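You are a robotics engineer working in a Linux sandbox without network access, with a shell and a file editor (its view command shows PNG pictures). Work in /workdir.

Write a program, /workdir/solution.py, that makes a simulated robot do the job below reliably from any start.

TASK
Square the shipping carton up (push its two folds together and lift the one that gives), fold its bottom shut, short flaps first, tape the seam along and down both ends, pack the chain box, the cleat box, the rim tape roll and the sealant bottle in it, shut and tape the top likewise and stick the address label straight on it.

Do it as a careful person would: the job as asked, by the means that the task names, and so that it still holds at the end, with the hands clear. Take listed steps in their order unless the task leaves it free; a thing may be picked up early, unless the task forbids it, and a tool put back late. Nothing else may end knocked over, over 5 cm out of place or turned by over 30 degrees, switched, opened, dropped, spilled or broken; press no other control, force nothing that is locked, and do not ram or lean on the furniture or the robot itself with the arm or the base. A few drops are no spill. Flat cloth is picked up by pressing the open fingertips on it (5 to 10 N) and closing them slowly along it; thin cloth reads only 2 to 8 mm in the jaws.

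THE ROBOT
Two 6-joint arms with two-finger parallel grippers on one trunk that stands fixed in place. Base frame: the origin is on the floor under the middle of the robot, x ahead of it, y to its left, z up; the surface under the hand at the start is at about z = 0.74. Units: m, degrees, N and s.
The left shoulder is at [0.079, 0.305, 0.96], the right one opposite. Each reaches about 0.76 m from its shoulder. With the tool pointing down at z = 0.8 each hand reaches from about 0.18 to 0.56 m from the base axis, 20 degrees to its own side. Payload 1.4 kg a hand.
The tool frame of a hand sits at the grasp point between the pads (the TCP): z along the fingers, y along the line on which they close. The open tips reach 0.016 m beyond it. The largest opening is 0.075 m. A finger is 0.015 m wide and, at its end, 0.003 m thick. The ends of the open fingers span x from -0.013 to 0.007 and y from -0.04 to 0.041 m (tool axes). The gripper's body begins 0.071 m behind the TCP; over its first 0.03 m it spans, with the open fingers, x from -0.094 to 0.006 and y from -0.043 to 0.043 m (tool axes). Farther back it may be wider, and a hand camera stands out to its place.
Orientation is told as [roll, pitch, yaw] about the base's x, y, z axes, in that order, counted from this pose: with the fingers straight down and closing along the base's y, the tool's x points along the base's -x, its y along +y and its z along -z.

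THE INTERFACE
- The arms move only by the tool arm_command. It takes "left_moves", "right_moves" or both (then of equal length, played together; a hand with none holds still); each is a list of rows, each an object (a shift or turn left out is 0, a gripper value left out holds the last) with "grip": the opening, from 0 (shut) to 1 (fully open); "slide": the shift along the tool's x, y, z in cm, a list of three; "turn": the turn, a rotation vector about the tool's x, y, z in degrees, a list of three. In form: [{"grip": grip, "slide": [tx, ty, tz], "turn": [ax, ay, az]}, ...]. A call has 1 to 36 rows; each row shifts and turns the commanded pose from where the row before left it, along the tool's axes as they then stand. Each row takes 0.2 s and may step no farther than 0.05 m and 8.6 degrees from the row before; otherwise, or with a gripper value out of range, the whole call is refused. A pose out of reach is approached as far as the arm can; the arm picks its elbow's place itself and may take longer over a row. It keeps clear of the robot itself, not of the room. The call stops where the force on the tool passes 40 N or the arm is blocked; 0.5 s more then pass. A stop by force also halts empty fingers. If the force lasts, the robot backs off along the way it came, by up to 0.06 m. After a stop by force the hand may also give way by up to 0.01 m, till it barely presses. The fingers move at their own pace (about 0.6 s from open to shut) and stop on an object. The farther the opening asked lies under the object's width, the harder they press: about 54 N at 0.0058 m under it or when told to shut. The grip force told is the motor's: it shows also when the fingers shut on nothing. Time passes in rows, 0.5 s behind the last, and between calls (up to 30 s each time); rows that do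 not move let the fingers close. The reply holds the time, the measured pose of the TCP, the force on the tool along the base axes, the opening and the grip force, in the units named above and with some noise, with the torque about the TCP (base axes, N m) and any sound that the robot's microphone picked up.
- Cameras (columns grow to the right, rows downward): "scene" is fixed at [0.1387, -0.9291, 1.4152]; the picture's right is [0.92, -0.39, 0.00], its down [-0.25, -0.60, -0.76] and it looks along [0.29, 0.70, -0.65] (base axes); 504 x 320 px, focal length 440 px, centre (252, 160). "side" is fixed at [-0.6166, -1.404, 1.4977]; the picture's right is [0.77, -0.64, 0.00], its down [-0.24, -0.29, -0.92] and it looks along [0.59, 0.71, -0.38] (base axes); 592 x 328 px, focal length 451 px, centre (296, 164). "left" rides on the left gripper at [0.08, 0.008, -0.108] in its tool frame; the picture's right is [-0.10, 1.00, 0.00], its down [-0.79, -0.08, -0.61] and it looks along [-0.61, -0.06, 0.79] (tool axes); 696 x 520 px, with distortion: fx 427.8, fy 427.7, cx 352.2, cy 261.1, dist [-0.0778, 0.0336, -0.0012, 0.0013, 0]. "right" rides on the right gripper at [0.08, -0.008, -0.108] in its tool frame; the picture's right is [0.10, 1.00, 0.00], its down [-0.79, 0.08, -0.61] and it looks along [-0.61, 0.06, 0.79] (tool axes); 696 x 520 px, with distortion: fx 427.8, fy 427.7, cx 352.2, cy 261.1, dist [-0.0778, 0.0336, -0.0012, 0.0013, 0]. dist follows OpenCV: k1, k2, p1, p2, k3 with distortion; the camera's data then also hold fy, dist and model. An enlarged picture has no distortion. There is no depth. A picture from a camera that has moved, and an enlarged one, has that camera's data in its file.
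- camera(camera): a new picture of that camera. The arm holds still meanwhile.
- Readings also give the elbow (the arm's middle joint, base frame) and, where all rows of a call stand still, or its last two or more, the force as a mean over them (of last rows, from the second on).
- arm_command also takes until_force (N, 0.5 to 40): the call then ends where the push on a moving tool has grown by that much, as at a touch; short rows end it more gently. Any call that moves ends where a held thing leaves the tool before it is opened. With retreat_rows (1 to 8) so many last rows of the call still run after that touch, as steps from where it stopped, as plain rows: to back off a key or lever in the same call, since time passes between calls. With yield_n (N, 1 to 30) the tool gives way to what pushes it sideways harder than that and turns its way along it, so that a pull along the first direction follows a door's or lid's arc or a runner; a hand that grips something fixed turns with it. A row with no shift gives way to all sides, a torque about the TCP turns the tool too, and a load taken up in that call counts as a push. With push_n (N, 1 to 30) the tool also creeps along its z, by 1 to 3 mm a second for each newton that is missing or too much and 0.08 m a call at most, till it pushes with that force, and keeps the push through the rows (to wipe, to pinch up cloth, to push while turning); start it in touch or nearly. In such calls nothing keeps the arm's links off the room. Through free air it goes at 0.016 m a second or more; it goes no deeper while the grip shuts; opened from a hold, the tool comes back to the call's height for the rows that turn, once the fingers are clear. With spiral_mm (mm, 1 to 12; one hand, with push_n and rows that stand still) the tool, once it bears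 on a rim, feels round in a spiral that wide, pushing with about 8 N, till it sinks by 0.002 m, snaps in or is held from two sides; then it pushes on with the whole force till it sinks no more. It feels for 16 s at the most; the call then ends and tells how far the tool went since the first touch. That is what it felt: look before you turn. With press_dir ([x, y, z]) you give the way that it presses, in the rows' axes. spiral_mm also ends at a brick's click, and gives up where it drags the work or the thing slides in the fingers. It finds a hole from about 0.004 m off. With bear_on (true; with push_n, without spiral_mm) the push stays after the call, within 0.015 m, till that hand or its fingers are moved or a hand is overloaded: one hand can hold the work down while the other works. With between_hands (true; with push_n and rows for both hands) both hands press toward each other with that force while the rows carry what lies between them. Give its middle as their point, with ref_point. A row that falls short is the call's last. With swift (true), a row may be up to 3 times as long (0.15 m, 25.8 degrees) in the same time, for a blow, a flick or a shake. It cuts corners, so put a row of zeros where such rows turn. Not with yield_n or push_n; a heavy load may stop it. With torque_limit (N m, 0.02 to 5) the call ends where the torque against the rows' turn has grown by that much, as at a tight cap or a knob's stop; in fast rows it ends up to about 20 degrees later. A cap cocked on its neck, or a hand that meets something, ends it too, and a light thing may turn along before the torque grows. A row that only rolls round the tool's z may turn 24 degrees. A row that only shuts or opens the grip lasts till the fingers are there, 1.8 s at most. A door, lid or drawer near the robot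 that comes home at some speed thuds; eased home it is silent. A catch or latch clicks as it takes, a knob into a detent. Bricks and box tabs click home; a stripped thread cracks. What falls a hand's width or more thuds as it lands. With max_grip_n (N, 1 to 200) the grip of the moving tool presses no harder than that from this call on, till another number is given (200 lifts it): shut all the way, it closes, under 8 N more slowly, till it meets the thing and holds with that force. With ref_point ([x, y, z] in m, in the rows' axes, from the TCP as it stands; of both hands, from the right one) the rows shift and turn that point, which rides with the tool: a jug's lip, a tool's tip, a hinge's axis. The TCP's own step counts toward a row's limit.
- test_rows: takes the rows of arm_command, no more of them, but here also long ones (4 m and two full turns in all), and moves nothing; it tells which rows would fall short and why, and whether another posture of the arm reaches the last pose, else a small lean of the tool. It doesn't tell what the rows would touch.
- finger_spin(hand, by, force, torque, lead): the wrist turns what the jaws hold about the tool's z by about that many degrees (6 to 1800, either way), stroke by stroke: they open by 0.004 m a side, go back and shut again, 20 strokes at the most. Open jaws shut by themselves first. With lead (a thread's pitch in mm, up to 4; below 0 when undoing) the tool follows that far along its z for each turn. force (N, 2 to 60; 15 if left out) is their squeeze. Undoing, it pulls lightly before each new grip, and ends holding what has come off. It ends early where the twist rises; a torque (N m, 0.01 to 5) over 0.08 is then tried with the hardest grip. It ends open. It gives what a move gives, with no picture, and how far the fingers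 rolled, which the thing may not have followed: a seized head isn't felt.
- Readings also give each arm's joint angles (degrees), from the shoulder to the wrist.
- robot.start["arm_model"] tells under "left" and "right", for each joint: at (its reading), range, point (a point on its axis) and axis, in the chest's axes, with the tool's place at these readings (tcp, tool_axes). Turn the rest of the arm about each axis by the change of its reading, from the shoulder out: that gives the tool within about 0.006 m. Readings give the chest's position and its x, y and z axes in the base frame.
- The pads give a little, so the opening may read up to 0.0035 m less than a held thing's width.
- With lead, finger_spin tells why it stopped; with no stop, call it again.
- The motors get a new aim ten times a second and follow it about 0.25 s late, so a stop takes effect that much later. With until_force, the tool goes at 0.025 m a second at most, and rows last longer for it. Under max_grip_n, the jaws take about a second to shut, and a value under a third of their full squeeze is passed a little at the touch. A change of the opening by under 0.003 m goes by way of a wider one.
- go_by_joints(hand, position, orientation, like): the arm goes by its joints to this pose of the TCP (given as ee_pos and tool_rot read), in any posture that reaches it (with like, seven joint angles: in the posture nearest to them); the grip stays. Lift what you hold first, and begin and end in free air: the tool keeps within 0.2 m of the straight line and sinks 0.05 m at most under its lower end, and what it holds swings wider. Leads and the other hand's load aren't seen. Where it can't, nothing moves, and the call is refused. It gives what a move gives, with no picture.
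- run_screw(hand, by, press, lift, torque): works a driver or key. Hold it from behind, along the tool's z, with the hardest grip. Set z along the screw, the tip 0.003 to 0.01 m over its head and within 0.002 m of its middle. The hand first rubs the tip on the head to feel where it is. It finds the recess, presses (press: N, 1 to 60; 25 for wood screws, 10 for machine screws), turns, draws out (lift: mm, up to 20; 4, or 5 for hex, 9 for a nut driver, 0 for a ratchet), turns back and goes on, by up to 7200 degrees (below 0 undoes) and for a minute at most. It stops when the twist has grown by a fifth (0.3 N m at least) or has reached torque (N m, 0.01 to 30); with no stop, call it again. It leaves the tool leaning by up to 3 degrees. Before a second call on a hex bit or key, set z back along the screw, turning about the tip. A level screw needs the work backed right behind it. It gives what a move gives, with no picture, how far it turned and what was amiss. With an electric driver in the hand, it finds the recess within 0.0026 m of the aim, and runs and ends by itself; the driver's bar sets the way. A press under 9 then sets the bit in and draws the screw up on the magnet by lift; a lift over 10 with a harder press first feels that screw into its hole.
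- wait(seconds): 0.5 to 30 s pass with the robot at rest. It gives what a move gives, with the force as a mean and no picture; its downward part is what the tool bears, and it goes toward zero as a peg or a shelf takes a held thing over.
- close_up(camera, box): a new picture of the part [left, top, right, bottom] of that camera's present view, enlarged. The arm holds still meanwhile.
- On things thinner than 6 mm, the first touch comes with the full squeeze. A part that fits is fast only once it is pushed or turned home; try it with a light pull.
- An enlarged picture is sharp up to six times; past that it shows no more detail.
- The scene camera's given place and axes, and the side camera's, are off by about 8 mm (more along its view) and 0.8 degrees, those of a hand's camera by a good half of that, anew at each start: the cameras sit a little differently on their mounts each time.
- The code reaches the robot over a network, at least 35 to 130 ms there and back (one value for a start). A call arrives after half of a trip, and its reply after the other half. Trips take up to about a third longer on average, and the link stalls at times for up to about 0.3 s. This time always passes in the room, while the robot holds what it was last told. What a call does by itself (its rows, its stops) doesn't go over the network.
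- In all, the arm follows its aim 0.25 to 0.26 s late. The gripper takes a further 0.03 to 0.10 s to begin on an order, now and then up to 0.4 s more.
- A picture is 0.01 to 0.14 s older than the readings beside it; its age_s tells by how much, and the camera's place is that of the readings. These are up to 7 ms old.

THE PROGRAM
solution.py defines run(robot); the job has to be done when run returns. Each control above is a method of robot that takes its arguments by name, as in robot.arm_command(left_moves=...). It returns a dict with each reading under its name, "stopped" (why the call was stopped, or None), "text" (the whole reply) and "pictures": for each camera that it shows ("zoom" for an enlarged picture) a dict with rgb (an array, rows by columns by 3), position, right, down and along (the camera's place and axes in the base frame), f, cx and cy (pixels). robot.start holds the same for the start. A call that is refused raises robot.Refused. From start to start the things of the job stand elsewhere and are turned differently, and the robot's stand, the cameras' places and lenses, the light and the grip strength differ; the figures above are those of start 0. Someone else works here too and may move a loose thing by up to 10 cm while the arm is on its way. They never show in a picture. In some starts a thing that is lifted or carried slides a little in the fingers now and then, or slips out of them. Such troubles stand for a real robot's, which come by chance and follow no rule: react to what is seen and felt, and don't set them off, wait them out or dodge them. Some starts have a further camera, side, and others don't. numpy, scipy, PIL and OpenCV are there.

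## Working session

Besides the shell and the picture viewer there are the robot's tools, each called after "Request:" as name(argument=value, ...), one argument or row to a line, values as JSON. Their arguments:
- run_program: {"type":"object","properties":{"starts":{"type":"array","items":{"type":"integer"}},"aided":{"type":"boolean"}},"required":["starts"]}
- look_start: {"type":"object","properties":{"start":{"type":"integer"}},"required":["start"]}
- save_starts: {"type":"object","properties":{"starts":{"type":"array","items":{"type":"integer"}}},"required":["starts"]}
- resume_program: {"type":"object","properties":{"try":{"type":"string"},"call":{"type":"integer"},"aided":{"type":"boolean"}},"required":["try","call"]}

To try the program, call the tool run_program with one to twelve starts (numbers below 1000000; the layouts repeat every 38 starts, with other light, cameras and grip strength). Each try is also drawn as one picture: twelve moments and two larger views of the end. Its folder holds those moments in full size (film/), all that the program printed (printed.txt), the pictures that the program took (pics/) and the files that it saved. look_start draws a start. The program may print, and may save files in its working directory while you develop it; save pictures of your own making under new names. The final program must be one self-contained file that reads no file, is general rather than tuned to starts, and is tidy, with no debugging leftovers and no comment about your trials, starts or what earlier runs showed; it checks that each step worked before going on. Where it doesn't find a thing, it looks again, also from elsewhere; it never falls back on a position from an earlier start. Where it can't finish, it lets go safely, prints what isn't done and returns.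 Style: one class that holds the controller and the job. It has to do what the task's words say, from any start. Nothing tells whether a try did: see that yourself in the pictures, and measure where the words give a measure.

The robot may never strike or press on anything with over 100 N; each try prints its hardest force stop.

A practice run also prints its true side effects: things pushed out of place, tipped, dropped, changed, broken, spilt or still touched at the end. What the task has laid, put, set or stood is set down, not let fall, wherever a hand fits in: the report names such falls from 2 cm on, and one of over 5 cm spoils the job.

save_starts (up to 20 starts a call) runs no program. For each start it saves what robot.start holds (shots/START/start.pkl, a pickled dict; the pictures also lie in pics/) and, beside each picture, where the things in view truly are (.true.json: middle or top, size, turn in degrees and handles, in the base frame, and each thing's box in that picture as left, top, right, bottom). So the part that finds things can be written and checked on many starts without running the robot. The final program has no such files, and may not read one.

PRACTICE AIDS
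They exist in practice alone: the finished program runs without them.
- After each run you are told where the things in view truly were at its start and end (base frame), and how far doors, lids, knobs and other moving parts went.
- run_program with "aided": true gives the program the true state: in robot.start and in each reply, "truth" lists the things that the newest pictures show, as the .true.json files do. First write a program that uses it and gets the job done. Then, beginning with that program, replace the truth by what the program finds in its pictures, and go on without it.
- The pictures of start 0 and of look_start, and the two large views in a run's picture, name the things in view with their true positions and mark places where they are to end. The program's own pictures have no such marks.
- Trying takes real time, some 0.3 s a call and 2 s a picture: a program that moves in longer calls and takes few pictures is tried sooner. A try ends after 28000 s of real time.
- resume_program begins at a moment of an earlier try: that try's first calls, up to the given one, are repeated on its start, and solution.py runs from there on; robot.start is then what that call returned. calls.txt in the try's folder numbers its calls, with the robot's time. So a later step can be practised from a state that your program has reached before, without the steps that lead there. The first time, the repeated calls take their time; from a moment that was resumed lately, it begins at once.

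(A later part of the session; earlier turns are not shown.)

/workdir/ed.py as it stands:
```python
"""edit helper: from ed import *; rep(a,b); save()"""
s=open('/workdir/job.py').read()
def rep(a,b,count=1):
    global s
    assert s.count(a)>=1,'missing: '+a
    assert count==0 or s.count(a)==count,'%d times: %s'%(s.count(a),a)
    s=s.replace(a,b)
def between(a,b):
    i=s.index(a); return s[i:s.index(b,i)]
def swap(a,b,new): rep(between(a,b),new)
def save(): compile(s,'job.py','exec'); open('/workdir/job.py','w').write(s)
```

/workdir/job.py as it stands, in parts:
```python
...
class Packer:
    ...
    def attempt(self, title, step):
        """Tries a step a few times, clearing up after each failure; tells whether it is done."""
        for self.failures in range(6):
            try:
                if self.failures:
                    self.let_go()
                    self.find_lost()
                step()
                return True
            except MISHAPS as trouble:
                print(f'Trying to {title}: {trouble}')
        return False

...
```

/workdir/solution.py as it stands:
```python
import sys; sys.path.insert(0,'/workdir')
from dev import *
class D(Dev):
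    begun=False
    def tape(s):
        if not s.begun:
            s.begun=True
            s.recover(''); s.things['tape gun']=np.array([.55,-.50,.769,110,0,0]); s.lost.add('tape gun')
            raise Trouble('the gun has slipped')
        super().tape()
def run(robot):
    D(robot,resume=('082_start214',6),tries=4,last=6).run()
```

```bash
cd /workdir && sed -n '1438,1582p;1880,1932p' job.py
```

```text
    @staticmethod
    def hold(name, pose, yaw, lean, sideways, offset=0., rise=0.):
        """Pose of the fingertips that hold one of the goods from above, by offset beyond its middle and by rise higher than usual."""
        height = 2 * extents(name, pose)[2]
        usual = height / 2 + 0.008 if name in ROUND and pose[4] else GOODS[name][0][2]
        depth = min(usual, height - 0.01) + 0.01 * (abs(sin(sideways)) - max(sin(lean), 0)) - rise
        return np.r_[pose[:2], TABLE + height - depth] + heading(yaw) * offset, tool(yaw, lean, sideways, 0)

    def best_grasp(self, hand, name, pose, style, boxes, width=None):
        """The best way for a hand to hold one of the goods in this style."""
        options, width = [], width or 2 * extents(name, pose)[1]
        yaws = range(0, 360, 15) if name in ROUND and not pose[4] else [pose[3], pose[3] + 180]
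        if name == 'sealant bottle' and pose[4] and abs(style[0]) > 35:
            yaws = [yaws[style[0] > 0]]
        for play in (0.018, 0.01):
            opening = min((width + play) / cos(style[1]), SPAN)
            body, play = hand_balls(opening), opening * cos(style[1]) - width
            for yaw in yaws:
                at, axes = self.hold(name, pose, yaw, *style)
                room = self.fit(hand, [(at + Z * up, axes) for up in (0, 0.02, 0.04, 0.07)], body, boxes)
                if room > -50:
                    room = min(room, 1000 * self.clutter_gap(self.balls(hand, self.solve(hand, at, axes)[0], body)) + 3)
                options.append((min(room, 6) + 200 * (play - 0.018) + 1000 * min(play - 0.008, 0), opening, at, axes))
        worth, opening, at, axes = max(options, key=lambda option: option[0])
        balls = goods_balls(name, pose)
        return SimpleNamespace(hand=hand, name=name, worth=worth, pose=(at, axes), home=None, way=-Z * 0.05, width=width, opening=opening,
                               play=0.009, squeeze=25 + 400 * abs(style[2]), cargo=np.c_[TIP + (balls[:, :3] - at) @ axes, balls[:, 3]],
                               load=(GOODS[name][1], TIP + (pose[:3] - at) @ axes))

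    def packing_grasp(self, name, pose, boxes):
        return self.best_grasp('right', name, pose, PACKING[name][2], boxes, PACKING[name][3])

    def any_grasps(self, name, pose=None, righting=True):
        """All ways to take one of the goods, each with the style of setting it down, the best first."""
        pose, boxes, ways = self.things[name] if pose is None else pose, self.obstacles(name), []
        for hand, (taking, putting) in itertools.product(HANDS, STYLES[righting * (bool(pose[4]) + 2 * bool(pose[5]))]):
            if abs(taking[2]) < (0.01 if name in ROUND else extents(name, pose)[0] - 0.01):
                grasp = self.best_grasp(hand, name, pose, taking, boxes)
                grasp.worth -= (righting * (not pose[4]) * max(abs(taking[0]) / 40, abs(taking[0]) / 8 - 3) + abs(taking[1]) / 10
                                + 70 * abs(taking[2]) + self.failures * self.random.normal(0, 0.4))
                ways.append((grasp, putting))
        return sorted(ways, key=lambda way: -way[0].worth)

    def free_places(self, name, like, yaws, zones, worth):
        """The poses, tilted like this one, in which one of the goods has room outside the zones, with their worth, the best first."""
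        others, places = [part[1:] for part in self.obstacles(name)], []
        for x, y, yaw in block(np.arange(self.front + 0.035, 0.6, 0.02), np.arange(-0.4 if zones else -0.14, 0.5, 0.02), yaws):
            pose = np.r_[x, y, like[2], yaw, like[4:]]
            balls = goods_balls(name, pose)
            room = min(box_gaps(balls, others).min(), self.clutter_gap(balls))
            if room > 0.012 and balls[:, 0].min() > self.front + 0.005 and (not zones or box_gaps(balls, stack(zones)).min() > 0.008):
                places.append((200 * min(room, 0.04) + worth(pose), pose))
        return sorted(places, key=lambda place: -place[0])

    def turn_round(self, name):
        """Lays one of the goods that has tipped over so that a hand can right it; tells whether that could be done."""
        lying, boxes = self.things[name], self.obstacles(name)
        grasps = [grasp for grasp, _ in self.any_grasps(name, righting=False)[:8] if grasp.worth > -2]
        for _, pose in self.free_places(name, lying, range(0, 360, 30), [], lambda pose: 20 * min(pose[0] - self.front, 0.1)):
            turned = turn(Z, pose[3] - lying[3])
            for grasp in grasps:
                point, axes = pose[:3] + turned @ (grasp.pose[0] - lying[:3]) + Z * 0.001, turned @ grasp.pose[1]
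                if self.fit(grasp.hand, [(point + Z * up, axes) for up in (0, 0.03, 0.06)], hand_balls(grasp.opening), boxes) > 4:
                    if self.any_grasps(name, pose)[0][0].worth < 3:
                        break
                    self.take(grasp)
                    self.put(grasp.hand, point, axes)
                    self.find_lost()
                    return True
        return False

    def set_aside(self, name, zones, worth):
        """Moves one of the goods to the free place outside the zones that is worth most, and sets it upright there, or at least
        comes a step nearer to that; tells whether that could be done."""
        boxes, tipped = self.obstacles(name), self.things[name][4:].any()
        places = self.free_places(name, postures(name, self.things[name])[0], [0] if name in ROUND else range(0, 180, 30), zones, worth)
        ways, tried, awkward = self.any_grasps(name), set(), tipped or np.linalg.norm(self.things[name][:2]) > 0.6
        for grasp, style in ways:
            if (grasp.hand, style) in tried or grasp.worth < np.clip(ways[0][0].worth - 2, -2 if tipped else -15, 0):
                continue
            tried.add((grasp.hand, style))
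            best = -np.inf, None
            for merit, pose in places:
                if merit + 4 > best[0]:
                    there = self.best_grasp(grasp.hand, name, pose, style, boxes)
                    if there.worth > 0 and not zones:
                        there.worth = min(there.worth, max(self.packing_grasp(name, pose, boxes).worth, 0.1 * awkward))
                    if there.worth > 0:
                        best = max(best, (merit + there.worth, there.pose), key=lambda option: option[0])
            if best[1]:
                self.take(grasp)
                self.put(grasp.hand, *best[1])
                self.find_lost()
                return True
        return tipped and self.turn_round(name)

    def clear(self):
        """Moves the goods that lie where the carton is to be worked on, and tells how far the carton is to be slid first."""
        def zones(name):
            height = 2 * GOODS[name][0][2]
            return [(SPOT, turn(Z, SEAM), np.array([0.185, 0.15, 0.3])),
                    (flat[:3] + heading(flat[3]) * (GABLE + by) / 2, axes_of(flat), np.array([0.21 + height + abs(by) / 2, 0.108 + height, 0.3]))]

        flat = self.things['flat carton']
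        by = self.best_shift(flat) if flat[6] <= 7 else 0
        for _ in range(2 * len(GOODS)):
            names = [name for name in GOODS if box_gaps(goods_balls(name, self.things[name]), stack(zones(name))).min() < 0]
            if not names:
                return by
            name = max(names, key=lambda name: self.any_grasps(name)[0][0].worth)
            start = self.look_for(name)
            if not self.set_aside(name, zones(name), lambda pose: 30 * min(np.linalg.norm(pose[:2] - HANDOVER[:2]), 0.12)
                                  - 10 * np.linalg.norm(pose[:2] - start[:2])):
                break
        raise Trouble('the table cannot be cleared')

    def pack(self, name):
        """Brings one of the goods to where the right hand can take it, and puts it into the carton."""
        def nearness(pose):
            return -10 * np.linalg.norm(pose[:2] - HANDOVER[:2])

        (along, across, height), (turned, *lean), _, _ = PACKING[name]
        if name in self.things:
            self.ready()
            self.look_for(name)
        for _ in range(6):
            if name not in self.things:
                return
            grasp = self.packing_grasp(name, self.things[name], self.obstacles(name))
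            if grasp.worth < -1 or self.things[name][4:].any():
                if not self.set_aside(name, [], nearness):
                    other = max(set(GOODS) & set(self.things) - {name} or {name}, key=lambda other: nearness(self.things[other]))
                    self.look_for(other)
                    self.set_aside(other, [(HANDOVER, np.eye(3), np.array([0.14, 0.11, 0.3]))], nearness)
                continue
            top, seam = self.carton
            self.take(grasp)
            self.put('right', np.r_[top[:2], TABLE + height] + heading(seam) * along + heading(seam - 90) * across,
                     tool(seam + turned, *lean, 0), 0.22 - height + extents(name, grasp.lying)[2], 0.012 + 0.006 * self.failures)
            self.find_lost()
        raise Trouble(f'the {name} does not get into the carton')

    # ---- the tape gun ----

    def gun_grasp(self, pose, side=0, lean=25, twist=0, cant=0):
    def lay_label(self):
        """Lays the label along the seam on one flap; the right hand holds it down while the left one lets go."""
        if not self.laying:
            self.peel_label()
        seam, place = self.carton[1], self.label_place
        way = heading(seam)
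        self.cargo['left'] = np.array([[*(TIP + Z * 0.03), 0.045], [*(TIP + Z * 0.06), 0.045]])
        self.travel('left', *self.laying[0])
        self.cargo['left'] = np.zeros((0, 4))
        self.settle('left')
        self.move({'left': [(*pose, self.goal['left'][2]) for pose in self.laying[1:]]}, step=0.004)
        self.laying = None
        dabbing = tool(seam, *DABBING)
        self.travel('right', place - way * 0.005 + Z * 0.03, dabbing, grip=0)
        self.move({'right': [(place - way * 0.005 + Z * 0.003, dabbing), (place - way * 0.005, dabbing, -Z * 5)]}, step=0.005)
        self.grip('left', 0.12)
        self.shift('left', way * 0.025 + Z * 0.008, step=0.004)
        self.shift('left', way * 0.04 + Z * 0.04, step=0.01)
        self.rest('left')
        self.go('right', place + Z * 0.02, step=0.006)

    def press_label(self):
        seam, place = self.carton[1], self.label_place
        dabbing = tool(seam, *DABBING)
        self.travel('right', place + Z * 0.025, dabbing, grip=0)
        for along, across in block((0, 0.042, -0.042), (-0.022, 0.022), [0])[:, :2]:
            at = place + heading(seam) * along + heading(seam - 90) * across
            self.move({'right': [(at + Z * 0.015, dabbing), (at, dabbing), (at, dabbing, -Z * 6)]}, step=0.006)
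            self.call('wait', seconds=0.5)
            self.go('right', at + Z * 0.015, step=0.006)
        self.go('right', at + Z * 0.04, step=0.01)

    def label_slant(self):
        """How far the label on the carton is turned from the seam, or None if none shows there."""
        top, seam = self.carton
        with contextlib.suppress(Trouble):
            stuck = self.look_for('loose label', [np.r_[self.label_place, seam + 90, 0, 0]], 30)
            if np.linalg.norm(stuck[:2] - top[:2]) < 0.09:
                return abs(wrap(stuck[3] - seam - 90, 180))
        return None

    def label(self):
        if self.laying or not self.failures or self.label_slant() is None:
            self.lay_label()
        self.press_label()
        slant = self.label_slant()
        if slant is None:
            raise Trouble('the label is not on the carton')
        if slant > 8:
            self.undone.append('get the label straight')

    # ---- the job ----
```

```bash
cd /workdir && cat > e1.py <<'E'
from ed import *
rep("""        for self.failures in range(6):
            try:
""","""        for count in range(10):
            self.failures = min(count, 5)
            try:
""")
save()
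E
python3 e1.py; python3 -m pyflakes job.py 2>&1 | head; awk 'length>160' job.py | wc -l; grep -n -i 'start \|trial\|debug\|TODO\|open(\|pickle\|truth' job.py | cut -c1-140; cp solution.py tmp/solution_resume.py; cp job.py solution.py; cp job.py tmp/job_086.py
```

```text
python3.13: No module named pyflakes
1
268:    return [start + block((slot, length - slot), (-half, half), (0, BOARD)) @ [way, Y, out]
634:        start = self.solve(hand, *self.goal[hand][:2])[0]
641:                knots = [start, *(np.clip(start + (end - start) * a + self.random.normal(0, spread * min(a, 1 - a) ** 0.5),
979:            for start in [guess, searched] + ([searched + np.r_[NONE, 180, 0, 0]] if name.endswith('box') else []):
1194:            start = flat[:3] + axes_of(flat) @ [-LONG - 0.003 if by > 0 else LONG + GABLE + 0.003, aside, 0.003]
1195:            return [(start + along * shift + Z * up, tool(flat[3] + 90, lean, -sideways * SIDE[hand], 180))
1305:                at = (start + (end - start) * a + along * (width * sin(tilt) - length * cos(tilt))
1548:            start = self.look_for(name)
```

Request:
run_program(
  starts=[230,231,232,233,234,235,236,237,238,239,240,241],
)

```text
start 230: the program ran to its end; ended at 1810 s after 841 calls; force stops 0; side effects: none; picture: runs/086_start230/film.png
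truly, at the start (base frame, m): shipping carton middle [0.458, -0.077, 0.742], turned -105.0 degrees; chain box middle [0.48, 0.33, 0.754], turned 11.0 degrees; shipping carton inside top [0.413, -0.065, 0.818], turned -105.0 degrees; cleat box middle [0.442, 0.234, 0.753], turned 80.0 degrees; rim tape roll middle [0.315, 0.262, 0.753], turned 127.0 degrees; sealant bottle middle [0.494, 0.08, 0.777], turned 80.0 degrees; address label middle [0.54, 0.21, 0.815], turned -90.0 degrees; shipping carton front bottom flap middle [0.37, -0.054, 0.742], turned to 0.0 degrees (shut 90.0, open 0.0); shipping carton left bottom flap middle [0.381, -0.025, 0.748], turned to 0.0 degrees (shut 90.0, open 0.0); shipping carton back bottom flap middle [0.332, -0.199, 0.751], turned to 0.0 degrees (shut 90.0, open 0.0); shipping carton right bottom flap middle [0.329, -0.229, 0.744], turned to -0.0 degrees (shut 90.0, open 0.0); shipping carton left wall middle [0.466, -0.047, 0.748], turned to 2.0 degrees (shut 90.0, open 0.0); shipping carton back wall middle [0.421, -0.222, 0.751], turned to 178.0 degrees (shut 90.0, open 0.0); shipping carton right wall middle [0.413, -0.251, 0.744], turned to 2.0 degrees (shut 90.0, open 0.0); label feeder middle [0.566, 0.21, 0.777], turned -90.0 degrees; pad pin middle [0.415, 0.448, 0.766], turned 14.0 degrees
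truly, at the end (base frame, m): shipping carton middle [0.462, -0.103, 0.795], turned -46.0 degrees; chain box middle [0.449, -0.178, 0.761], turned -43.0 degrees; shipping carton inside top [0.406, -0.157, 0.748], turned -46.0 degrees; cleat box middle [0.38, -0.105, 0.76], turned 121.0 degrees; rim tape roll middle [0.42, -0.154, 0.788], turned 8.0 degrees; sealant bottle middle [0.38, -0.194, 0.78], turned -60.0 degrees; address label middle [0.437, -0.135, 0.85], turned -135.0 degrees; pad pin middle [0.415, 0.448, 0.766], turned 14.0 degrees
truly, parts that move: shipping carton front bottom flap turns from 90 (shut) to 0 (open) degrees: 0 at the start, -3.9 to 90.4 on the way, 90 at the end; shipping carton left bottom flap turns from 90 (shut) to 0 (open) degrees: 0 at the start, 0 to 154.8 on the way, 89.7 at the end; shipping carton back bottom flap turns from 90 (shut) to 0 (open) degrees: 0 at the start, -21.4 to 90.4 on the way, 90 at the end; shipping carton right bottom flap turns from 90 (shut) to 0 (open) degrees: -0 at the start, -0 to 153.7 on the way, 89.7 at the end; shipping carton left wall turns from 90 (shut) to 0 (open) degrees: 2 at the start, 2 to 135 on the way, 87.4 at the end; shipping carton back wall turns from 90 (shut) to 0 (open) degrees: 178 at the start, 45 to 178 on the way, 92.6 at the end; shipping carton right wall turns from 90 (shut) to 0 (open) degrees: 2 at the start, 2 to 135 on the way, 87.4 at the end; shipping carton left top flap turns from 90 (shut) to 0 (open) degrees: 0 at the start, 0 to 155.3 on the way, 93.9 at the end
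The carton is packed, taped and labelled.

start 231: the program ran to its end; ended at 1867 s after 890 calls; force stops 0; side effects: none; picture: runs/086_start231/film.png
truly, at the start (base frame, m): shipping carton middle [0.473, -0.172, 0.742], turned -99.0 degrees; chain box middle [0.42, 0.273, 0.754], turned 142.0 degrees; shipping carton inside top [0.426, -0.165, 0.818], turned -99.0 degrees; cleat box middle [0.412, 0.083, 0.753], turned 111.0 degrees; rim tape roll middle [0.528, 0.127, 0.753], turned -80.0 degrees; sealant bottle middle [0.615, 0.271, 0.777], turned 111.0 degrees; address label middle [0.637, 0.163, 0.815], turned -114.0 degrees; shipping carton left bottom flap middle [0.391, -0.129, 0.748], turned to 0.0 degrees (shut 90.0, open 0.0); shipping carton front bottom flap middle [0.383, -0.158, 0.742], turned to 0.0 degrees (shut 90.0, open 0.0); shipping carton back bottom flap middle [0.36, -0.306, 0.751], turned to 0.0 degrees (shut 90.0, open 0.0); shipping carton left wall middle [0.477, -0.142, 0.748], turned to 2.0 degrees (shut 90.0, open 0.0); pad pin middle [0.465, 0.398, 0.766], turned 14.0 degrees; shipping carton right bottom flap middle [0.359, -0.336, 0.744], turned to -0.0 degrees (shut 90.0, open 0.0); shipping carton back wall middle [0.45, -0.32, 0.751], turned to 178.0 degrees (shut 90.0, open 0.0); transport wedge middle [0.535, 0.394, 0.779], turned -90.0 degrees; pin board middle [0.5, 0.395, 0.754], turned -90.0 degrees
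truly, at the end (base frame, m): shipping carton middle [0.462, -0.104, 0.795], turned -46.0 degrees; chain box middle [0.454, -0.18, 0.761], turned 137.0 degrees; shipping carton inside top [0.406, -0.157, 0.748], turned -46.0 degrees; cleat box middle [0.383, -0.105, 0.76], turned 118.0 degrees; rim tape roll middle [0.422, -0.155, 0.788], turned 176.0 degrees; sealant bottle middle [0.385, -0.199, 0.78], turned -60.0 degrees; address label middle [0.438, -0.137, 0.85], turned -136.0 degrees
truly, parts that move: shipping carton left bottom flap turns from 90 (shut) to 0 (open) degrees: 0 at the start, 0 to 154.5 on the way, 89.7 at the end; shipping carton front bottom flap turns from 90 (shut) to 0 (open) degrees: 0 at the start, -3.9 to 90.4 on the way, 90 at the end; shipping carton back bottom flap turns from 90 (shut) to 0 (open) degrees: 0 at the start, -23.2 to 90.4 on the way, 90 at the end; shipping carton left wall turns from 90 (shut) to 0 (open) degrees: 2 at the start, 2 to 135 on the way, 87.4 at the end; shipping carton right bottom flap turns from 90 (shut) to 0 (open) degrees: -0 at the start, -0 to 153.6 on the way, 89.7 at the end; shipping carton back wall turns from 90 (shut) to 0 (open) degrees: 178 at the start, 45 to 178 on the way, 92.6 at the end; shipping carton right wall turns from 90 (shut) to 0 (open) degrees: 2 at the start, 2 to 135 on the way, 87.4 at the end; shipping carton left top flap turns from 90 (shut) to 0 (open) degrees: 0 at the start, 0 to 155.1 on the way, 93.7 at the end
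Trying to pack the chain box: the arms stopped: stopped in row 10 (left hand): the held thing left the tool; the commanded pose is now the measured one
The carton is packed, taped and labelled.

start 232: the program ran to its end; ended at 1848 s after 754 calls; force stops 0; side effects: none; picture: runs/086_start232/film.png
truly, at the start (base frame, m): shipping carton middle [0.466, -0.256, 0.742], turned -96.0 degrees; chain box middle [0.427, 0.093, 0.754], turned -120.0 degrees; shipping carton inside top [0.419, -0.251, 0.818], turned -96.0 degrees; cleat box middle [0.46, -0.063, 0.753], turned -124.0 degrees; rim tape roll middle [0.303, 0.089, 0.753], turned 104.0 degrees; sealant bottle middle [0.296, -0.052, 0.777], turned 23.0 degrees; address label middle [0.558, -0.011, 0.815], turned -94.0 degrees; shipping carton front bottom flap middle [0.375, -0.246, 0.742], turned to 0.0 degrees (shut 90.0, open 0.0); shipping carton back bottom flap middle [0.36, -0.395, 0.751], turned to 0.0 degrees (shut 90.0, open 0.0); shipping carton left bottom flap middle [0.382, -0.217, 0.748], turned to 0.0 degrees (shut 90.0, open 0.0); shipping carton right bottom flap middle [0.36, -0.426, 0.744], turned to -0.0 degrees (shut 90.0, open 0.0); pad pin middle [0.415, 0.248, 0.766], turned 14.0 degrees; shipping carton back wall middle [0.45, -0.405, 0.751], turned to 178.0 degrees (shut 90.0, open 0.0); shipping carton left wall middle [0.469, -0.226, 0.748], turned to 2.0 degrees (shut 90.0, open 0.0); pad board middle [0.45, 0.515, 0.752], turned -90.0 degrees; shipping carton right wall middle [0.447, -0.435, 0.744], turned to 2.0 degrees (shut 90.0, open 0.0)
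truly, at the end (base frame, m): shipping carton middle [0.461, -0.09, 0.795], turned -45.0 degrees; chain box middle [0.446, -0.167, 0.761], turned 139.0 degrees; shipping carton inside top [0.407, -0.144, 0.748], turned -45.0 degrees; cleat box middle [0.372, -0.091, 0.76], turned 122.0 degrees; rim tape roll middle [0.415, -0.138, 0.789], turned -75.0 degrees; sealant bottle middle [0.284, 0.183, 0.777], turned 53.0 degrees; address label middle [0.558, -0.011, 0.815], turned -94.0 degrees
truly, parts that move: shipping carton front bottom flap turns from 90 (shut) to 0 (open) degrees: 0 at the start, 0 to 90.4 on the way, 90.2 at the end; shipping carton back bottom flap turns from 90 (shut) to 0 (open) degrees: 0 at the start, -27.9 to 90.4 on the way, 90.2 at the end; shipping carton left bottom flap turns from 90 (shut) to 0 (open) degrees: 0 at the start, 0 to 151.8 on the way, 89.9 at the end; shipping carton right bottom flap turns from 90 (shut) to 0 (open) degrees: -0 at the start, -0 to 154.1 on the way, 89.9 at the end; shipping carton back wall turns from 90 (shut) to 0 (open) degrees: 178 at the start, 45 to 178 on the way, 92.5 at the end; shipping carton left wall turns from 90 (shut) to 0 (open) degrees: 2 at the start, 2 to 135 on the way, 87.5 at the end; shipping carton right wall turns from 90 (shut) to 0 (open) degrees: 2 at the start, 2 to 135 on the way, 87.5 at the end; shipping carton left top flap turns from 90 (shut) to 0 (open) degrees: 0 at the start, 0 to 0 on the way, 0 at the end
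Trying to pack the sealant bottle: the sealant bottle is not where it was
Trying to pack the sealant bottle: the sealant bottle is not where it was
Trying to pack the sealant bottle: the sealant bottle is not where it was
Trying to pack the sealant bottle: the sealant bottle is not where it was
Trying to pack the sealant bottle: the sealant bottle is not where it was
Trying to pack the sealant bottle: the sealant bottle is not where it was
Trying to pack the sealant bottle: the sealant bottle is not where it was
Trying to pack the sealant bottle: the sealant bottle is not where it was
Trying to pack the sealant bottle: the sealant bottle is not where it was
Trying to pack the sealant bottle: the sealant bottle is not where it was
Not done: pack the sealant bottle, fold the short top flaps, fold the long top flaps, tape the top, stick the label on

start 233: the program ran to its end; ended at 1907 s after 890 calls; force stops 0; side effects: none; picture: runs/086_start233/film.png
truly, at the start (base frame, m): shipping carton middle [0.394, -0.129, 0.742], turned -114.0 degrees; chain box middle [0.323, 0.235, 0.754], turned -5.0 degrees; shipping carton inside top [0.351, -0.11, 0.818], turned -114.0 degrees; cleat box middle [0.383, 0.074, 0.753], turned -21.0 degrees; rim tape roll middle [0.506, 0.028, 0.753], turned -94.0 degrees; sealant bottle middle [0.287, 0.109, 0.777], turned 4.0 degrees; address label middle [0.524, 0.183, 0.815], turned -114.0 degrees; shipping carton front bottom flap middle [0.311, -0.092, 0.742], turned to 0.0 degrees (shut 90.0, open 0.0); shipping carton left bottom flap middle [0.326, -0.066, 0.748], turned to 0.0 degrees (shut 90.0, open 0.0); shipping carton left wall middle [0.406, -0.102, 0.748], turned to 2.0 degrees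 (shut 90.0, open 0.0); shipping carton back bottom flap middle [0.25, -0.229, 0.751], turned to 0.0 degrees (shut 90.0, open 0.0); shipping carton back wall middle [0.333, -0.266, 0.751], turned to 178.0 degrees (shut 90.0, open 0.0); shipping carton right bottom flap middle [0.241, -0.258, 0.744], turned to -0.0 degrees (shut 90.0, open 0.0); shipping carton left top flap middle [0.486, -0.137, 0.748], turned to 0.0 degrees (shut 90.0, open 0.0); shipping carton front top flap middle [0.478, -0.166, 0.742], turned to 0.0 degrees (shut 90.0, open 0.0); shipping carton back top flap middle [0.417, -0.303, 0.751], turned to 0.0 degrees (shut 90.0, open 0.0)
truly, at the end (base frame, m): shipping carton middle [0.456, -0.098, 0.795], turned -46.0 degrees; chain box middle [0.445, -0.172, 0.761], turned 136.0 degrees; shipping carton inside top [0.402, -0.152, 0.748], turned -46.0 degrees; cleat box middle [0.373, -0.103, 0.76], turned -61.0 degrees; rim tape roll middle [0.415, -0.151, 0.788], turned -3.0 degrees; sealant bottle middle [0.374, -0.194, 0.78], turned 149.0 degrees; address label middle [0.431, -0.125, 0.85], turned -136.0 degrees; red tape gun middle [0.409, -0.523, 0.769], turned 13.0 degrees
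truly, parts that move: shipping carton front bottom flap turns from 90 (shut) to 0 (open) degrees: 0 at the start, -2.7 to 90.4 on the way, 90 at the end; shipping carton left bottom flap turns from 90 (shut) to 0 (open) degrees: 0 at the start, 0 to 155 on the way, 89.7 at the end; shipping carton left wall turns from 90 (shut) to 0 (open) degrees: 2 at the start, 2 to 135 on the way, 87.4 at the end; shipping carton back bottom flap turns from 90 (shut) to 0 (open) degrees: 0 at the start, -20.2 to 90.4 on the way, 90 at the end; shipping carton back wall turns from 90 (shut) to 0 (open) degrees: 178 at the start, 45 to 178 on the way, 92.6 at the end; shipping carton right bottom flap turns from 90 (shut) to 0 (open) degrees: -0 at the start, -0 to 153.4 on the way, 89.7 at the end; shipping carton left top flap turns from 90 (shut) to 0 (open) degrees: 0 at the start, 0 to 155 on the way, 93.7 at the end; shipping carton front top flap turns from 90 (shut) to 0 (open) degrees: 0 at the start, -21.7 to 90.4 on the way, 90.4 at the end
The carton is packed, taped and labelled.

start 234: the program ran to its end; ended at 1923 s after 896 calls; force stops 0; side effects: none; picture: runs/086_start234/film.png
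truly, at the start (base frame, m): shipping carton middle [0.441, -0.19, 0.742], turned -87.0 degrees; chain box middle [0.404, 0.207, 0.754], turned -176.0 degrees; shipping carton inside top [0.394, -0.193, 0.818], turned -87.0 degrees; cleat box middle [0.367, 0.125, 0.753], turned 5.0 degrees; rim tape roll middle [0.354, 0.022, 0.753], turned -43.0 degrees; sealant bottle middle [0.281, 0.171, 0.777], turned 57.0 degrees; address label middle [0.557, 0.165, 0.815], turned -118.0 degrees; shipping carton left bottom flap middle [0.352, -0.165, 0.748], turned to 0.0 degrees (shut 90.0, open 0.0); shipping carton front bottom flap middle [0.35, -0.195, 0.742], turned to 0.0 degrees (shut 90.0, open 0.0); shipping carton left wall middle [0.439, -0.16, 0.748], turned to 2.0 degrees (shut 90.0, open 0.0); shipping carton back bottom flap middle [0.357, -0.345, 0.751], turned to 0.0 degrees (shut 90.0, open 0.0); shipping carton right bottom flap middle [0.362, -0.374, 0.744], turned to -0.0 degrees (shut 90.0, open 0.0); shipping carton back wall middle [0.448, -0.34, 0.751], turned to 178.0 degrees (shut 90.0, open 0.0); shipping carton left top flap middle [0.527, -0.156, 0.748], turned to 0.0 degrees (shut 90.0, open 0.0); pad pin middle [0.415, 0.349, 0.766], turned 14.0 degrees; label feeder middle [0.58, 0.153, 0.777], turned -118.0 degrees
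truly, at the end (base frame, m): shipping carton middle [0.471, -0.105, 0.795], turned -46.0 degrees; shipping carton inside top [0.416, -0.158, 0.748], turned -46.0 degrees; rim tape roll middle [0.432, -0.161, 0.788], turned -115.0 degrees; sealant bottle middle [0.39, -0.203, 0.78], turned 158.0 degrees; address label middle [0.445, -0.134, 0.85], turned -136.0 degrees
truly, parts that move: shipping carton left bottom flap turns from 90 (shut) to 0 (open) degrees: 0 at the start, 0 to 154.8 on the way, 89.7 at the end; shipping carton front bottom flap turns from 90 (shut) to 0 (open) degrees: 0 at the start, -2.7 to 90.4 on the way, 90 at the end; shipping carton left wall turns from 90 (shut) to 0 (open) degrees: 2 at the start, 2 to 135 on the way, 87.4 at the end; shipping carton back bottom flap turns from 90 (shut) to 0 (open) degrees: 0 at the start, -21.3 to 90.4 on the way, 90 at the end; shipping carton right bottom flap turns from 90 (shut) to 0 (open) degrees: -0 at the start, -0 to 153.9 on the way, 89.7 at the end; shipping carton back wall turns from 90 (shut) to 0 (open) degrees: 178 at the start, 45 to 178 on the way, 92.6 at the end; shipping carton left top flap turns from 90 (shut) to 0 (open) degrees: 0 at the start, 0 to 154.7 on the way, 93.4 at the end; shipping carton front top flap turns from 90 (shut) to 0 (open) degrees: 0 at the start, -22.2 to 90.4 on the way, 90.3 at the end
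Trying to pack the sealant bottle: the arms stopped: stopped in row 1 (right hand): the held thing left the tool; the commanded pose is now the measured one
The carton is packed, taped and labelled.

start 235: the program ran to its end; ended at 1947 s after 885 calls; force stops 0; side effects: none; picture: runs/086_start235/film.png
truly, at the start (base frame, m): shipping carton middle [0.473, -0.26, 0.742], turned -95.0 degrees; chain box middle [0.376, 0.187, 0.754], turned -97.0 degrees; shipping carton inside top [0.426, -0.256, 0.818], turned -95.0 degrees; cleat box middle [0.431, -0.006, 0.753], turned 154.0 degrees; rim tape roll middle [0.473, 0.115, 0.753], turned -44.0 degrees; sealant bottle middle [0.5, -0.091, 0.777], turned 159.0 degrees; address label middle [0.593, -0.004, 0.815], turned -89.0 degrees; shipping carton left bottom flap middle [0.389, -0.222, 0.748], turned to 0.0 degrees (shut 90.0, open 0.0); shipping carton front bottom flap middle [0.382, -0.252, 0.742], turned to 0.0 degrees (shut 90.0, open 0.0); shipping carton back bottom flap middle [0.369, -0.401, 0.751], turned to 0.0 degrees (shut 90.0, open 0.0); shipping carton left wall middle [0.476, -0.23, 0.748], turned to 2.0 degrees (shut 90.0, open 0.0); pad pin middle [0.465, 0.298, 0.766], turned 14.0 degrees; shipping carton right bottom flap middle [0.37, -0.432, 0.744], turned to -0.0 degrees (shut 90.0, open 0.0); shipping carton back wall middle [0.46, -0.409, 0.751], turned to 178.0 degrees (shut 90.0, open 0.0); transport wedge middle [0.535, 0.294, 0.779], turned -90.0 degrees; pin board middle [0.5, 0.295, 0.754], turned -90.0 degrees
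truly, at the end (base frame, m): shipping carton middle [0.472, -0.101, 0.795], turned -47.0 degrees; chain box middle [0.459, -0.177, 0.761], turned 135.0 degrees; shipping carton inside top [0.416, -0.153, 0.748], turned -47.0 degrees; cleat box middle [0.392, -0.101, 0.76], turned -64.0 degrees; rim tape roll middle [0.431, -0.151, 0.788], turned 61.0 degrees; sealant bottle middle [0.389, -0.195, 0.78], turned -58.0 degrees; address label middle [0.436, -0.136, 0.85], turned -139.0 degrees
truly, parts that move: shipping carton left bottom flap turns from 90 (shut) to 0 (open) degrees: 0 at the start, 0 to 154.4 on the way, 89.7 at the end; shipping carton front bottom flap turns from 90 (shut) to 0 (open) degrees: 0 at the start, -0.9 to 90.4 on the way, 90 at the end; shipping carton back bottom flap turns from 90 (shut) to 0 (open) degrees: 0 at the start, -24.3 to 90.4 on the way, 90 at the end; shipping carton left wall turns from 90 (shut) to 0 (open) degrees: 2 at the start, 2 to 135 on the way, 87.4 at the end; shipping carton right bottom flap turns from 90 (shut) to 0 (open) degrees: -0 at the start, -0 to 153.2 on the way, 89.7 at the end; shipping carton back wall turns from 90 (shut) to 0 (open) degrees: 178 at the start, 45 to 178 on the way, 92.6 at the end; shipping carton right wall turns from 90 (shut) to 0 (open) degrees: 2 at the start, 2 to 135 on the way, 87.4 at the end; shipping carton left top flap turns from 90 (shut) to 0 (open) degrees: 0 at the start, 0 to 154.1 on the way, 93.1 at the end
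Trying to pack the chain box: the chain box is not where it was
The carton is packed, taped and labelled.

start 236: the program ran to its end; ended at 2039 s after 954 calls; force stops 0; side effects: none; picture: runs/086_start236/film.png
truly, at the start (base frame, m): shipping carton middle [0.521, -0.163, 0.742], turned -109.0 degrees; chain box middle [0.585, 0.161, 0.754], turned -153.0 degrees; shipping carton inside top [0.477, -0.148, 0.818], turned -109.0 degrees; cleat box middle [0.575, 0.282, 0.753], turned -98.0 degrees; rim tape roll middle [0.575, 0.038, 0.753], turned 7.0 degrees; sealant bottle middle [0.431, 0.017, 0.777], turned -101.0 degrees; address label middle [0.715, 0.129, 0.815], turned -83.0 degrees; shipping carton back bottom flap middle [0.387, -0.276, 0.751], turned to 0.0 degrees (shut 90.0, open 0.0); shipping carton front bottom flap middle [0.435, -0.134, 0.742], turned to 0.0 degrees (shut 90.0, open 0.0); shipping carton right bottom flap middle [0.38, -0.306, 0.744], turned to -0.0 degrees (shut 90.0, open 0.0); shipping carton left bottom flap middle [0.448, -0.107, 0.748], turned to 0.0 degrees (shut 90.0, open 0.0); shipping carton back wall middle [0.473, -0.305, 0.751], turned to 178.0 degrees (shut 90.0, open 0.0); pad pin middle [0.515, 0.398, 0.766], turned 14.0 degrees; shipping carton right wall middle [0.463, -0.334, 0.744], turned to 2.0 degrees (shut 90.0, open 0.0); shipping carton left wall middle [0.531, -0.135, 0.748], turned to 2.0 degrees (shut 90.0, open 0.0); pin board middle [0.55, 0.395, 0.754], turned -90.0 degrees
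truly, at the end (base frame, m): shipping carton middle [0.465, -0.1, 0.795], turned -47.0 degrees; chain box middle [0.452, -0.176, 0.761], turned 136.0 degrees; shipping carton inside top [0.409, -0.153, 0.748], turned -47.0 degrees; cleat box middle [0.383, -0.104, 0.76], turned -61.0 degrees; rim tape roll middle [0.426, -0.152, 0.788], turned -37.0 degrees; sealant bottle middle [0.384, -0.195, 0.78], turned -52.0 degrees; address label middle [0.442, -0.131, 0.85], turned -136.0 degrees
truly, parts that move: shipping carton back bottom flap turns from 90 (shut) to 0 (open) degrees: 0 at the start, -21.7 to 90.4 on the way, 90 at the end; shipping carton front bottom flap turns from 90 (shut) to 0 (open) degrees: 0 at the start, -4.2 to 90.4 on the way, 90 at the end; shipping carton right bottom flap turns from 90 (shut) to 0 (open) degrees: -0 at the start, -0 to 152.2 on the way, 89.7 at the end; shipping carton left bottom flap turns from 90 (shut) to 0 (open) degrees: 0 at the start, 0 to 153.1 on the way, 89.7 at the end; shipping carton back wall turns from 90 (shut) to 0 (open) degrees: 178 at the start, 45 to 178 on the way, 92.6 at the end; shipping carton right wall turns from 90 (shut) to 0 (open) degrees: 2 at the start, 2 to 135 on the way, 87.4 at the end; shipping carton left wall turns from 90 (shut) to 0 (open) degrees: 2 at the start, 2 to 135 on the way, 87.4 at the end; shipping carton back top flap turns from 90 (shut) to 0 (open) degrees: 0 at the start, 0 to 90.4 on the way, 89.8 at the end
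Trying to tape the bottom: the arms stopped: out of reach
Trying to tape the bottom: the arms stopped: stopped in row 36 (right hand): the arm was blocked; the commanded pose is now the measured one
The carton is packed, taped and labelled.

start 237: the program ran to its end; ended at 2266 s after 1087 calls; force stops 0; side effects: none; picture: runs/086_start237/film.png
truly, at the start (base frame, m): shipping carton middle [0.48, -0.177, 0.742], turned -104.0 degrees; chain box middle [0.375, 0.105, 0.754], turned 80.0 degrees; shipping carton inside top [0.434, -0.165, 0.818], turned -104.0 degrees; cleat box middle [0.484, 0.169, 0.753], turned -144.0 degrees; rim tape roll middle [0.448, -0.016, 0.753], turned 89.0 degrees; sealant bottle middle [0.326, -0.065, 0.777], turned 171.0 degrees; address label middle [0.541, 0.026, 0.815], turned -76.0 degrees; shipping carton back bottom flap middle [0.354, -0.299, 0.751], turned to 0.0 degrees (shut 90.0, open 0.0); shipping carton front bottom flap middle [0.391, -0.154, 0.742], turned to 0.0 degrees (shut 90.0, open 0.0); shipping carton left bottom flap middle [0.403, -0.126, 0.748], turned to 0.0 degrees (shut 90.0, open 0.0); shipping carton back wall middle [0.442, -0.322, 0.751], turned to 178.0 degrees (shut 90.0, open 0.0); shipping carton left wall middle [0.487, -0.148, 0.748], turned to 2.0 degrees (shut 90.0, open 0.0); pad pin middle [0.465, 0.299, 0.766], turned 14.0 degrees; shipping carton back top flap middle [0.531, -0.345, 0.751], turned to 0.0 degrees (shut 90.0, open 0.0); transport wedge middle [0.535, 0.294, 0.779], turned -90.0 degrees; pin board middle [0.5, 0.295, 0.754], turned -90.0 degrees
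truly, at the end (base frame, m): shipping carton middle [0.464, -0.112, 0.795], turned -45.0 degrees; chain box middle [0.452, -0.189, 0.761], turned 139.0 degrees; shipping carton inside top [0.41, -0.166, 0.748], turned -45.0 degrees; cleat box middle [0.382, -0.118, 0.76], turned 120.0 degrees; rim tape roll middle [0.424, -0.164, 0.788], turned 12.0 degrees; sealant bottle middle [0.381, -0.213, 0.78], turned -105.0 degrees; address label middle [0.437, -0.142, 0.85], turned -134.0 degrees
truly, parts that move: shipping carton back bottom flap turns from 90 (shut) to 0 (open) degrees: 0 at the start, -22 to 90.4 on the way, 90 at the end; shipping carton front bottom flap turns from 90 (shut) to 0 (open) degrees: 0 at the start, 0 to 90.4 on the way, 90 at the end; shipping carton left bottom flap turns from 90 (shut) to 0 (open) degrees: 0 at the start, 0 to 153.9 on the way, 89.7 at the end; shipping carton back wall turns from 90 (shut) to 0 (open) degrees: 178 at the start, 45 to 178 on the way, 92.6 at the end; shipping carton left wall turns from 90 (shut) to 0 (open) degrees: 2 at the start, 2 to 135 on the way, 87.4 at the end; shipping carton back top flap turns from 90 (shut) to 0 (open) degrees: 0 at the start, -1.6 to 90.4 on the way, 89.8 at the end; shipping carton front top flap turns from 90 (shut) to 0 (open) degrees: 0 at the start, -22.5 to 90.4 on the way, 90.4 at the end; shipping carton left top flap turns from 90 (shut) to 0 (open) degrees: 0 at the start, 0 to 155 on the way, 93.6 at the end
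Trying to make room: the arms stopped: stopped in row 9 (left hand): the held thing left the tool; the commanded pose is now the measured one
Trying to tape the top: the arms stopped: stopped in row 33 (right hand): the held thing left the tool; the commanded pose is now the measured one
Trying to tape the top: the arms stopped: stopped in row 8 (right hand): the held thing left the tool; the commanded pose is now the measured one
The carton is packed, taped and labelled.

start 238: the program ran to its end; ended at 1981 s after 885 calls; force stops 0; side effects: none; picture: runs/086_start238/film.png
truly, at the start (base frame, m): shipping carton middle [0.465, -0.165, 0.742], turned -90.0 degrees; chain box middle [0.32, 0.016, 0.754], turned -93.0 degrees; shipping carton inside top [0.418, -0.165, 0.818], turned -90.0 degrees; cleat box middle [0.499, -0.002, 0.753], turned -91.0 degrees; rim tape roll middle [0.281, 0.138, 0.753], turned 92.0 degrees; sealant bottle middle [0.377, 0.242, 0.777], turned 80.0 degrees; address label middle [0.54, 0.11, 0.815], turned -90.0 degrees; shipping carton left bottom flap middle [0.378, -0.135, 0.748], turned to 0.0 degrees (shut 90.0, open 0.0); shipping carton front bottom flap middle [0.374, -0.165, 0.742], turned to 0.0 degrees (shut 90.0, open 0.0); label feeder middle [0.566, 0.11, 0.777], turned -90.0 degrees; pad pin middle [0.415, 0.348, 0.766], turned 14.0 degrees; shipping carton left wall middle [0.465, -0.135, 0.748], turned to 2.0 degrees (shut 90.0, open 0.0); transport wedge middle [0.485, 0.344, 0.779], turned -90.0 degrees; pin board middle [0.45, 0.345, 0.754], turned -90.0 degrees; shipping carton back bottom flap middle [0.374, -0.315, 0.751], turned to 0.0 degrees (shut 90.0, open 0.0);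 shipping carton right bottom flap middle [0.378, -0.345, 0.744], turned to -0.0 degrees (shut 90.0, open 0.0)
truly, at the end (base frame, m): shipping carton middle [0.457, -0.099, 0.795], turned -45.0 degrees; chain box middle [0.445, -0.179, 0.761], turned -41.0 degrees; shipping carton inside top [0.403, -0.153, 0.748], turned -45.0 degrees; cleat box middle [0.372, -0.099, 0.76], turned 121.0 degrees; sealant bottle middle [0.379, -0.197, 0.78], turned -32.0 degrees; address label middle [0.429, -0.129, 0.85], turned -137.0 degrees
truly, parts that move: shipping carton left bottom flap turns from 90 (shut) to 0 (open) degrees: 0 at the start, 0 to 155.1 on the way, 89.7 at the end; shipping carton front bottom flap turns from 90 (shut) to 0 (open) degrees: 0 at the start, -1.7 to 90.4 on the way, 90 at the end; shipping carton left wall turns from 90 (shut) to 0 (open) degrees: 2 at the start, 2 to 103.8 on the way, 87.4 at the end; shipping carton back bottom flap turns from 90 (shut) to 0 (open) degrees: 0 at the start, -22.4 to 90.4 on the way, 90 at the end; shipping carton right bottom flap turns from 90 (shut) to 0 (open) degrees: -0 at the start, -0 to 153.2 on the way, 89.7 at the end; shipping carton back wall turns from 90 (shut) to 0 (open) degrees: 178 at the start, 45 to 178 on the way, 92.6 at the end; shipping carton left top flap turns from 90 (shut) to 0 (open) degrees: 0 at the start, 0 to 155.5 on the way, 94 at the end; shipping carton front top flap turns from 90 (shut) to 0 (open) degrees: 0 at the start, -22.7 to 90.4 on the way, 90.4 at the end
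The carton is packed, taped and labelled.

start 239: the program ran to its end; ended at 1979 s after 933 calls; force stops 0; side effects: none; picture: runs/086_start239/film.png
truly, at the start (base frame, m): shipping carton middle [0.401, -0.127, 0.742], turned -95.0 degrees; chain box middle [0.295, 0.11, 0.754], turned 170.0 degrees; shipping carton inside top [0.354, -0.122, 0.818], turned -95.0 degrees; cleat box middle [0.328, 0.208, 0.753], turned -10.0 degrees; rim tape roll middle [0.46, 0.035, 0.753], turned 179.0 degrees; sealant bottle middle [0.24, 0.034, 0.777], turned -155.0 degrees; address label middle [0.506, 0.151, 0.815], turned -89.0 degrees; shipping carton left bottom flap middle [0.317, -0.089, 0.748], turned to 0.0 degrees (shut 90.0, open 0.0); shipping carton front bottom flap middle [0.31, -0.118, 0.742], turned to 0.0 degrees (shut 90.0, open 0.0); shipping carton left wall middle [0.404, -0.097, 0.748], turned to 2.0 degrees (shut 90.0, open 0.0); shipping carton back bottom flap middle [0.296, -0.268, 0.751], turned to 0.0 degrees (shut 90.0, open 0.0); shipping carton left top flap middle [0.491, -0.105, 0.748], turned to 0.0 degrees (shut 90.0, open 0.0); shipping carton back wall middle [0.387, -0.276, 0.751], turned to 178.0 degrees (shut 90.0, open 0.0); shipping carton front top flap middle [0.492, -0.135, 0.742], turned to 0.0 degrees (shut 90.0, open 0.0); shipping carton right bottom flap middle [0.297, -0.298, 0.744], turned to -0.0 degrees (shut 90.0, open 0.0); shipping carton right wall middle [0.384, -0.306, 0.744], turned to 2.0 degrees (shut 90.0, open 0.0)
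truly, at the end (base frame, m): shipping carton middle [0.459, -0.098, 0.795], turned -45.0 degrees; chain box middle [0.443, -0.175, 0.761], turned 137.0 degrees; shipping carton inside top [0.404, -0.152, 0.748], turned -45.0 degrees; cleat box middle [0.376, -0.103, 0.76], turned -61.0 degrees; rim tape roll middle [0.416, -0.15, 0.788], turned 90.0 degrees; sealant bottle middle [0.38, -0.193, 0.78], turned 78.0 degrees; address label middle [0.433, -0.131, 0.85], turned -136.0 degrees; pad board middle [0.4, 0.615, 0.752], turned -90.0 degrees; red tape gun middle [0.413, -0.575, 0.769], turned 11.0 degrees
truly, parts that move: shipping carton left bottom flap turns from 90 (shut) to 0 (open) degrees: 0 at the start, 0 to 154.8 on the way, 89.7 at the end; shipping carton front bottom flap turns from 90 (shut) to 0 (open) degrees: 0 at the start, -1.8 to 90.4 on the way, 90 at the end; shipping carton left wall turns from 90 (shut) to 0 (open) degrees: 2 at the start, 2 to 135 on the way, 87.4 at the end; shipping carton back bottom flap turns from 90 (shut) to 0 (open) degrees: 0 at the start, -21.6 to 90.4 on the way, 90 at the end; shipping carton left top flap turns from 90 (shut) to 0 (open) degrees: 0 at the start, 0 to 155.6 on the way, 93.9 at the end; shipping carton back wall turns from 90 (shut) to 0 (open) degrees: 178 at the start, 45 to 178 on the way, 92.6 at the end; shipping carton front top flap turns from 90 (shut) to 0 (open) degrees: 0 at the start, -21.7 to 90.4 on the way, 90.4 at the end; shipping carton right bottom flap turns from 90 (shut) to 0 (open) degrees: -0 at the start, -0 to 153.5 on the way, 89.7 at the end
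Trying to tape the top: the arms stopped: out of reach
The carton is packed, taped and labelled.

start 240: the program ran to its end; ended at 2179 s after 995 calls; force stops 0; side effects: none; picture: runs/086_start240/film.png
truly, at the start (base frame, m): shipping carton middle [0.417, -0.301, 0.742], turned -84.0 degrees; chain box middle [0.334, 0.182, 0.754], turned 92.0 degrees; shipping carton inside top [0.37, -0.306, 0.818], turned -84.0 degrees; cleat box middle [0.397, -0.022, 0.753], turned 18.0 degrees; rim tape roll middle [0.539, -0.018, 0.753], turned 39.0 degrees; sealant bottle middle [0.406, -0.135, 0.777], turned -2.0 degrees; address label middle [0.478, 0.15, 0.815], turned -118.0 degrees; shipping carton front bottom flap middle [0.326, -0.311, 0.742], turned to 0.0 degrees (shut 90.0, open 0.0); shipping carton left bottom flap middle [0.326, -0.281, 0.748], turned to 0.0 degrees (shut 90.0, open 0.0); shipping carton back bottom flap middle [0.342, -0.46, 0.751], turned to 0.0 degrees (shut 90.0, open 0.0); shipping carton left wall middle [0.413, -0.271, 0.748], turned to 2.0 degrees (shut 90.0, open 0.0); pad pin middle [0.415, 0.298, 0.766], turned 14.0 degrees; shipping carton back wall middle [0.433, -0.45, 0.751], turned to 178.0 degrees (shut 90.0, open 0.0); shipping carton right bottom flap middle [0.35, -0.49, 0.744], turned to -0.0 degrees (shut 90.0, open 0.0); transport wedge middle [0.485, 0.294, 0.779], turned -90.0 degrees; shipping carton right wall middle [0.436, -0.48, 0.744], turned to 2.0 degrees (shut 90.0, open 0.0)
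truly, at the end (base frame, m): shipping carton middle [0.46, -0.1, 0.795], turned -46.0 degrees; chain box middle [0.444, -0.178, 0.761], turned -43.0 degrees; shipping carton inside top [0.404, -0.153, 0.748], turned -46.0 degrees; cleat box middle [0.376, -0.106, 0.76], turned -62.0 degrees; rim tape roll middle [0.419, -0.153, 0.788], turned 155.0 degrees; sealant bottle middle [0.379, -0.195, 0.78], turned 127.0 degrees; address label middle [0.43, -0.132, 0.85], turned -136.0 degrees
truly, parts that move: shipping carton front bottom flap turns from 90 (shut) to 0 (open) degrees: 0 at the start, -3.5 to 90.4 on the way, 90 at the end; shipping carton left bottom flap turns from 90 (shut) to 0 (open) degrees: 0 at the start, 0 to 154.3 on the way, 89.7 at the end; shipping carton back bottom flap turns from 90 (shut) to 0 (open) degrees: 0 at the start, -22 to 90.4 on the way, 90 at the end; shipping carton left wall turns from 90 (shut) to 0 (open) degrees: 2 at the start, 2 to 135 on the way, 87.4 at the end; shipping carton back wall turns from 90 (shut) to 0 (open) degrees: 178 at the start, 45 to 178 on the way, 92.6 at the end; shipping carton right bottom flap turns from 90 (shut) to 0 (open) degrees: -0 at the start, -0 to 154.4 on the way, 89.7 at the end; shipping carton right wall turns from 90 (shut) to 0 (open) degrees: 2 at the start, 2 to 135 on the way, 87.4 at the end; shipping carton left top flap turns from 90 (shut) to 0 (open) degrees: 0 at the start, 0 to 154.7 on the way, 92.9 at the end
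The carton is packed, taped and labelled.

start 241: the program ran to its end; ended at 1953 s after 926 calls; force stops 0; side effects: none; picture: runs/086_start241/film.png
truly, at the start (base frame, m): shipping carton middle [0.474, -0.215, 0.742], turned -115.0 degrees; chain box middle [0.369, 0.237, 0.754], turned -171.0 degrees; shipping carton inside top [0.431, -0.195, 0.818], turned -115.0 degrees; cleat box middle [0.368, 0.129, 0.753], turned -12.0 degrees; rim tape roll middle [0.582, 0.047, 0.753], turned -43.0 degrees; sealant bottle middle [0.343, -0.016, 0.777], turned -173.0 degrees; address label middle [0.492, 0.196, 0.815], turned -104.0 degrees; shipping carton front bottom flap middle [0.391, -0.177, 0.742], turned to 0.0 degrees (shut 90.0, open 0.0); shipping carton left bottom flap middle [0.407, -0.151, 0.748], turned to 0.0 degrees (shut 90.0, open 0.0); shipping carton back bottom flap middle [0.328, -0.313, 0.751], turned to 0.0 degrees (shut 90.0, open 0.0); shipping carton left wall middle [0.486, -0.187, 0.748], turned to 2.0 degrees (shut 90.0, open 0.0); shipping carton right bottom flap middle [0.319, -0.342, 0.744], turned to -0.0 degrees (shut 90.0, open 0.0); shipping carton back wall middle [0.411, -0.351, 0.751], turned to 178.0 degrees (shut 90.0, open 0.0); shipping carton right wall middle [0.399, -0.379, 0.744], turned to 2.0 degrees (shut 90.0, open 0.0); shipping carton left top flap middle [0.566, -0.224, 0.748], turned to 0.0 degrees (shut 90.0, open 0.0); shipping carton front top flap middle [0.557, -0.253, 0.742], turned to 0.0 degrees (shut 90.0, open 0.0)
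truly, at the end (base frame, m): shipping carton middle [0.47, -0.104, 0.795], turned -47.0 degrees; chain box middle [0.457, -0.184, 0.761], turned 136.0 degrees; shipping carton inside top [0.414, -0.157, 0.748], turned -47.0 degrees; cleat box middle [0.389, -0.107, 0.76], turned -62.0 degrees; rim tape roll middle [0.429, -0.153, 0.788], turned 19.0 degrees; sealant bottle middle [0.392, -0.198, 0.78], turned 118.0 degrees; address label middle [0.441, -0.138, 0.85], turned -137.0 degrees
truly, parts that move: shipping carton front bottom flap turns from 90 (shut) to 0 (open) degrees: 0 at the start, -1.3 to 90.4 on the way, 90 at the end; shipping carton left bottom flap turns from 90 (shut) to 0 (open) degrees: 0 at the start, 0 to 154.5 on the way, 89.7 at the end; shipping carton back bottom flap turns from 90 (shut) to 0 (open) degrees: 0 at the start, -22.1 to 90.4 on the way, 90 at the end; shipping carton left wall turns from 90 (shut) to 0 (open) degrees: 2 at the start, 2 to 135 on the way, 87.4 at the end; shipping carton right bottom flap turns from 90 (shut) to 0 (open) degrees: -0 at the start, -0 to 153.6 on the way, 89.7 at the end; shipping carton back wall turns from 90 (shut) to 0 (open) degrees: 178 at the start, 45 to 178 on the way, 92.5 at the end; shipping carton right wall turns from 90 (shut) to 0 (open) degrees: 2 at the start, 2 to 135 on the way, 87.4 at the end; shipping carton left top flap turns from 90 (shut) to 0 (open) degrees: 0 at the start, 0 to 155 on the way, 93.7 at the end
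The carton is packed, taped and labelled.
```

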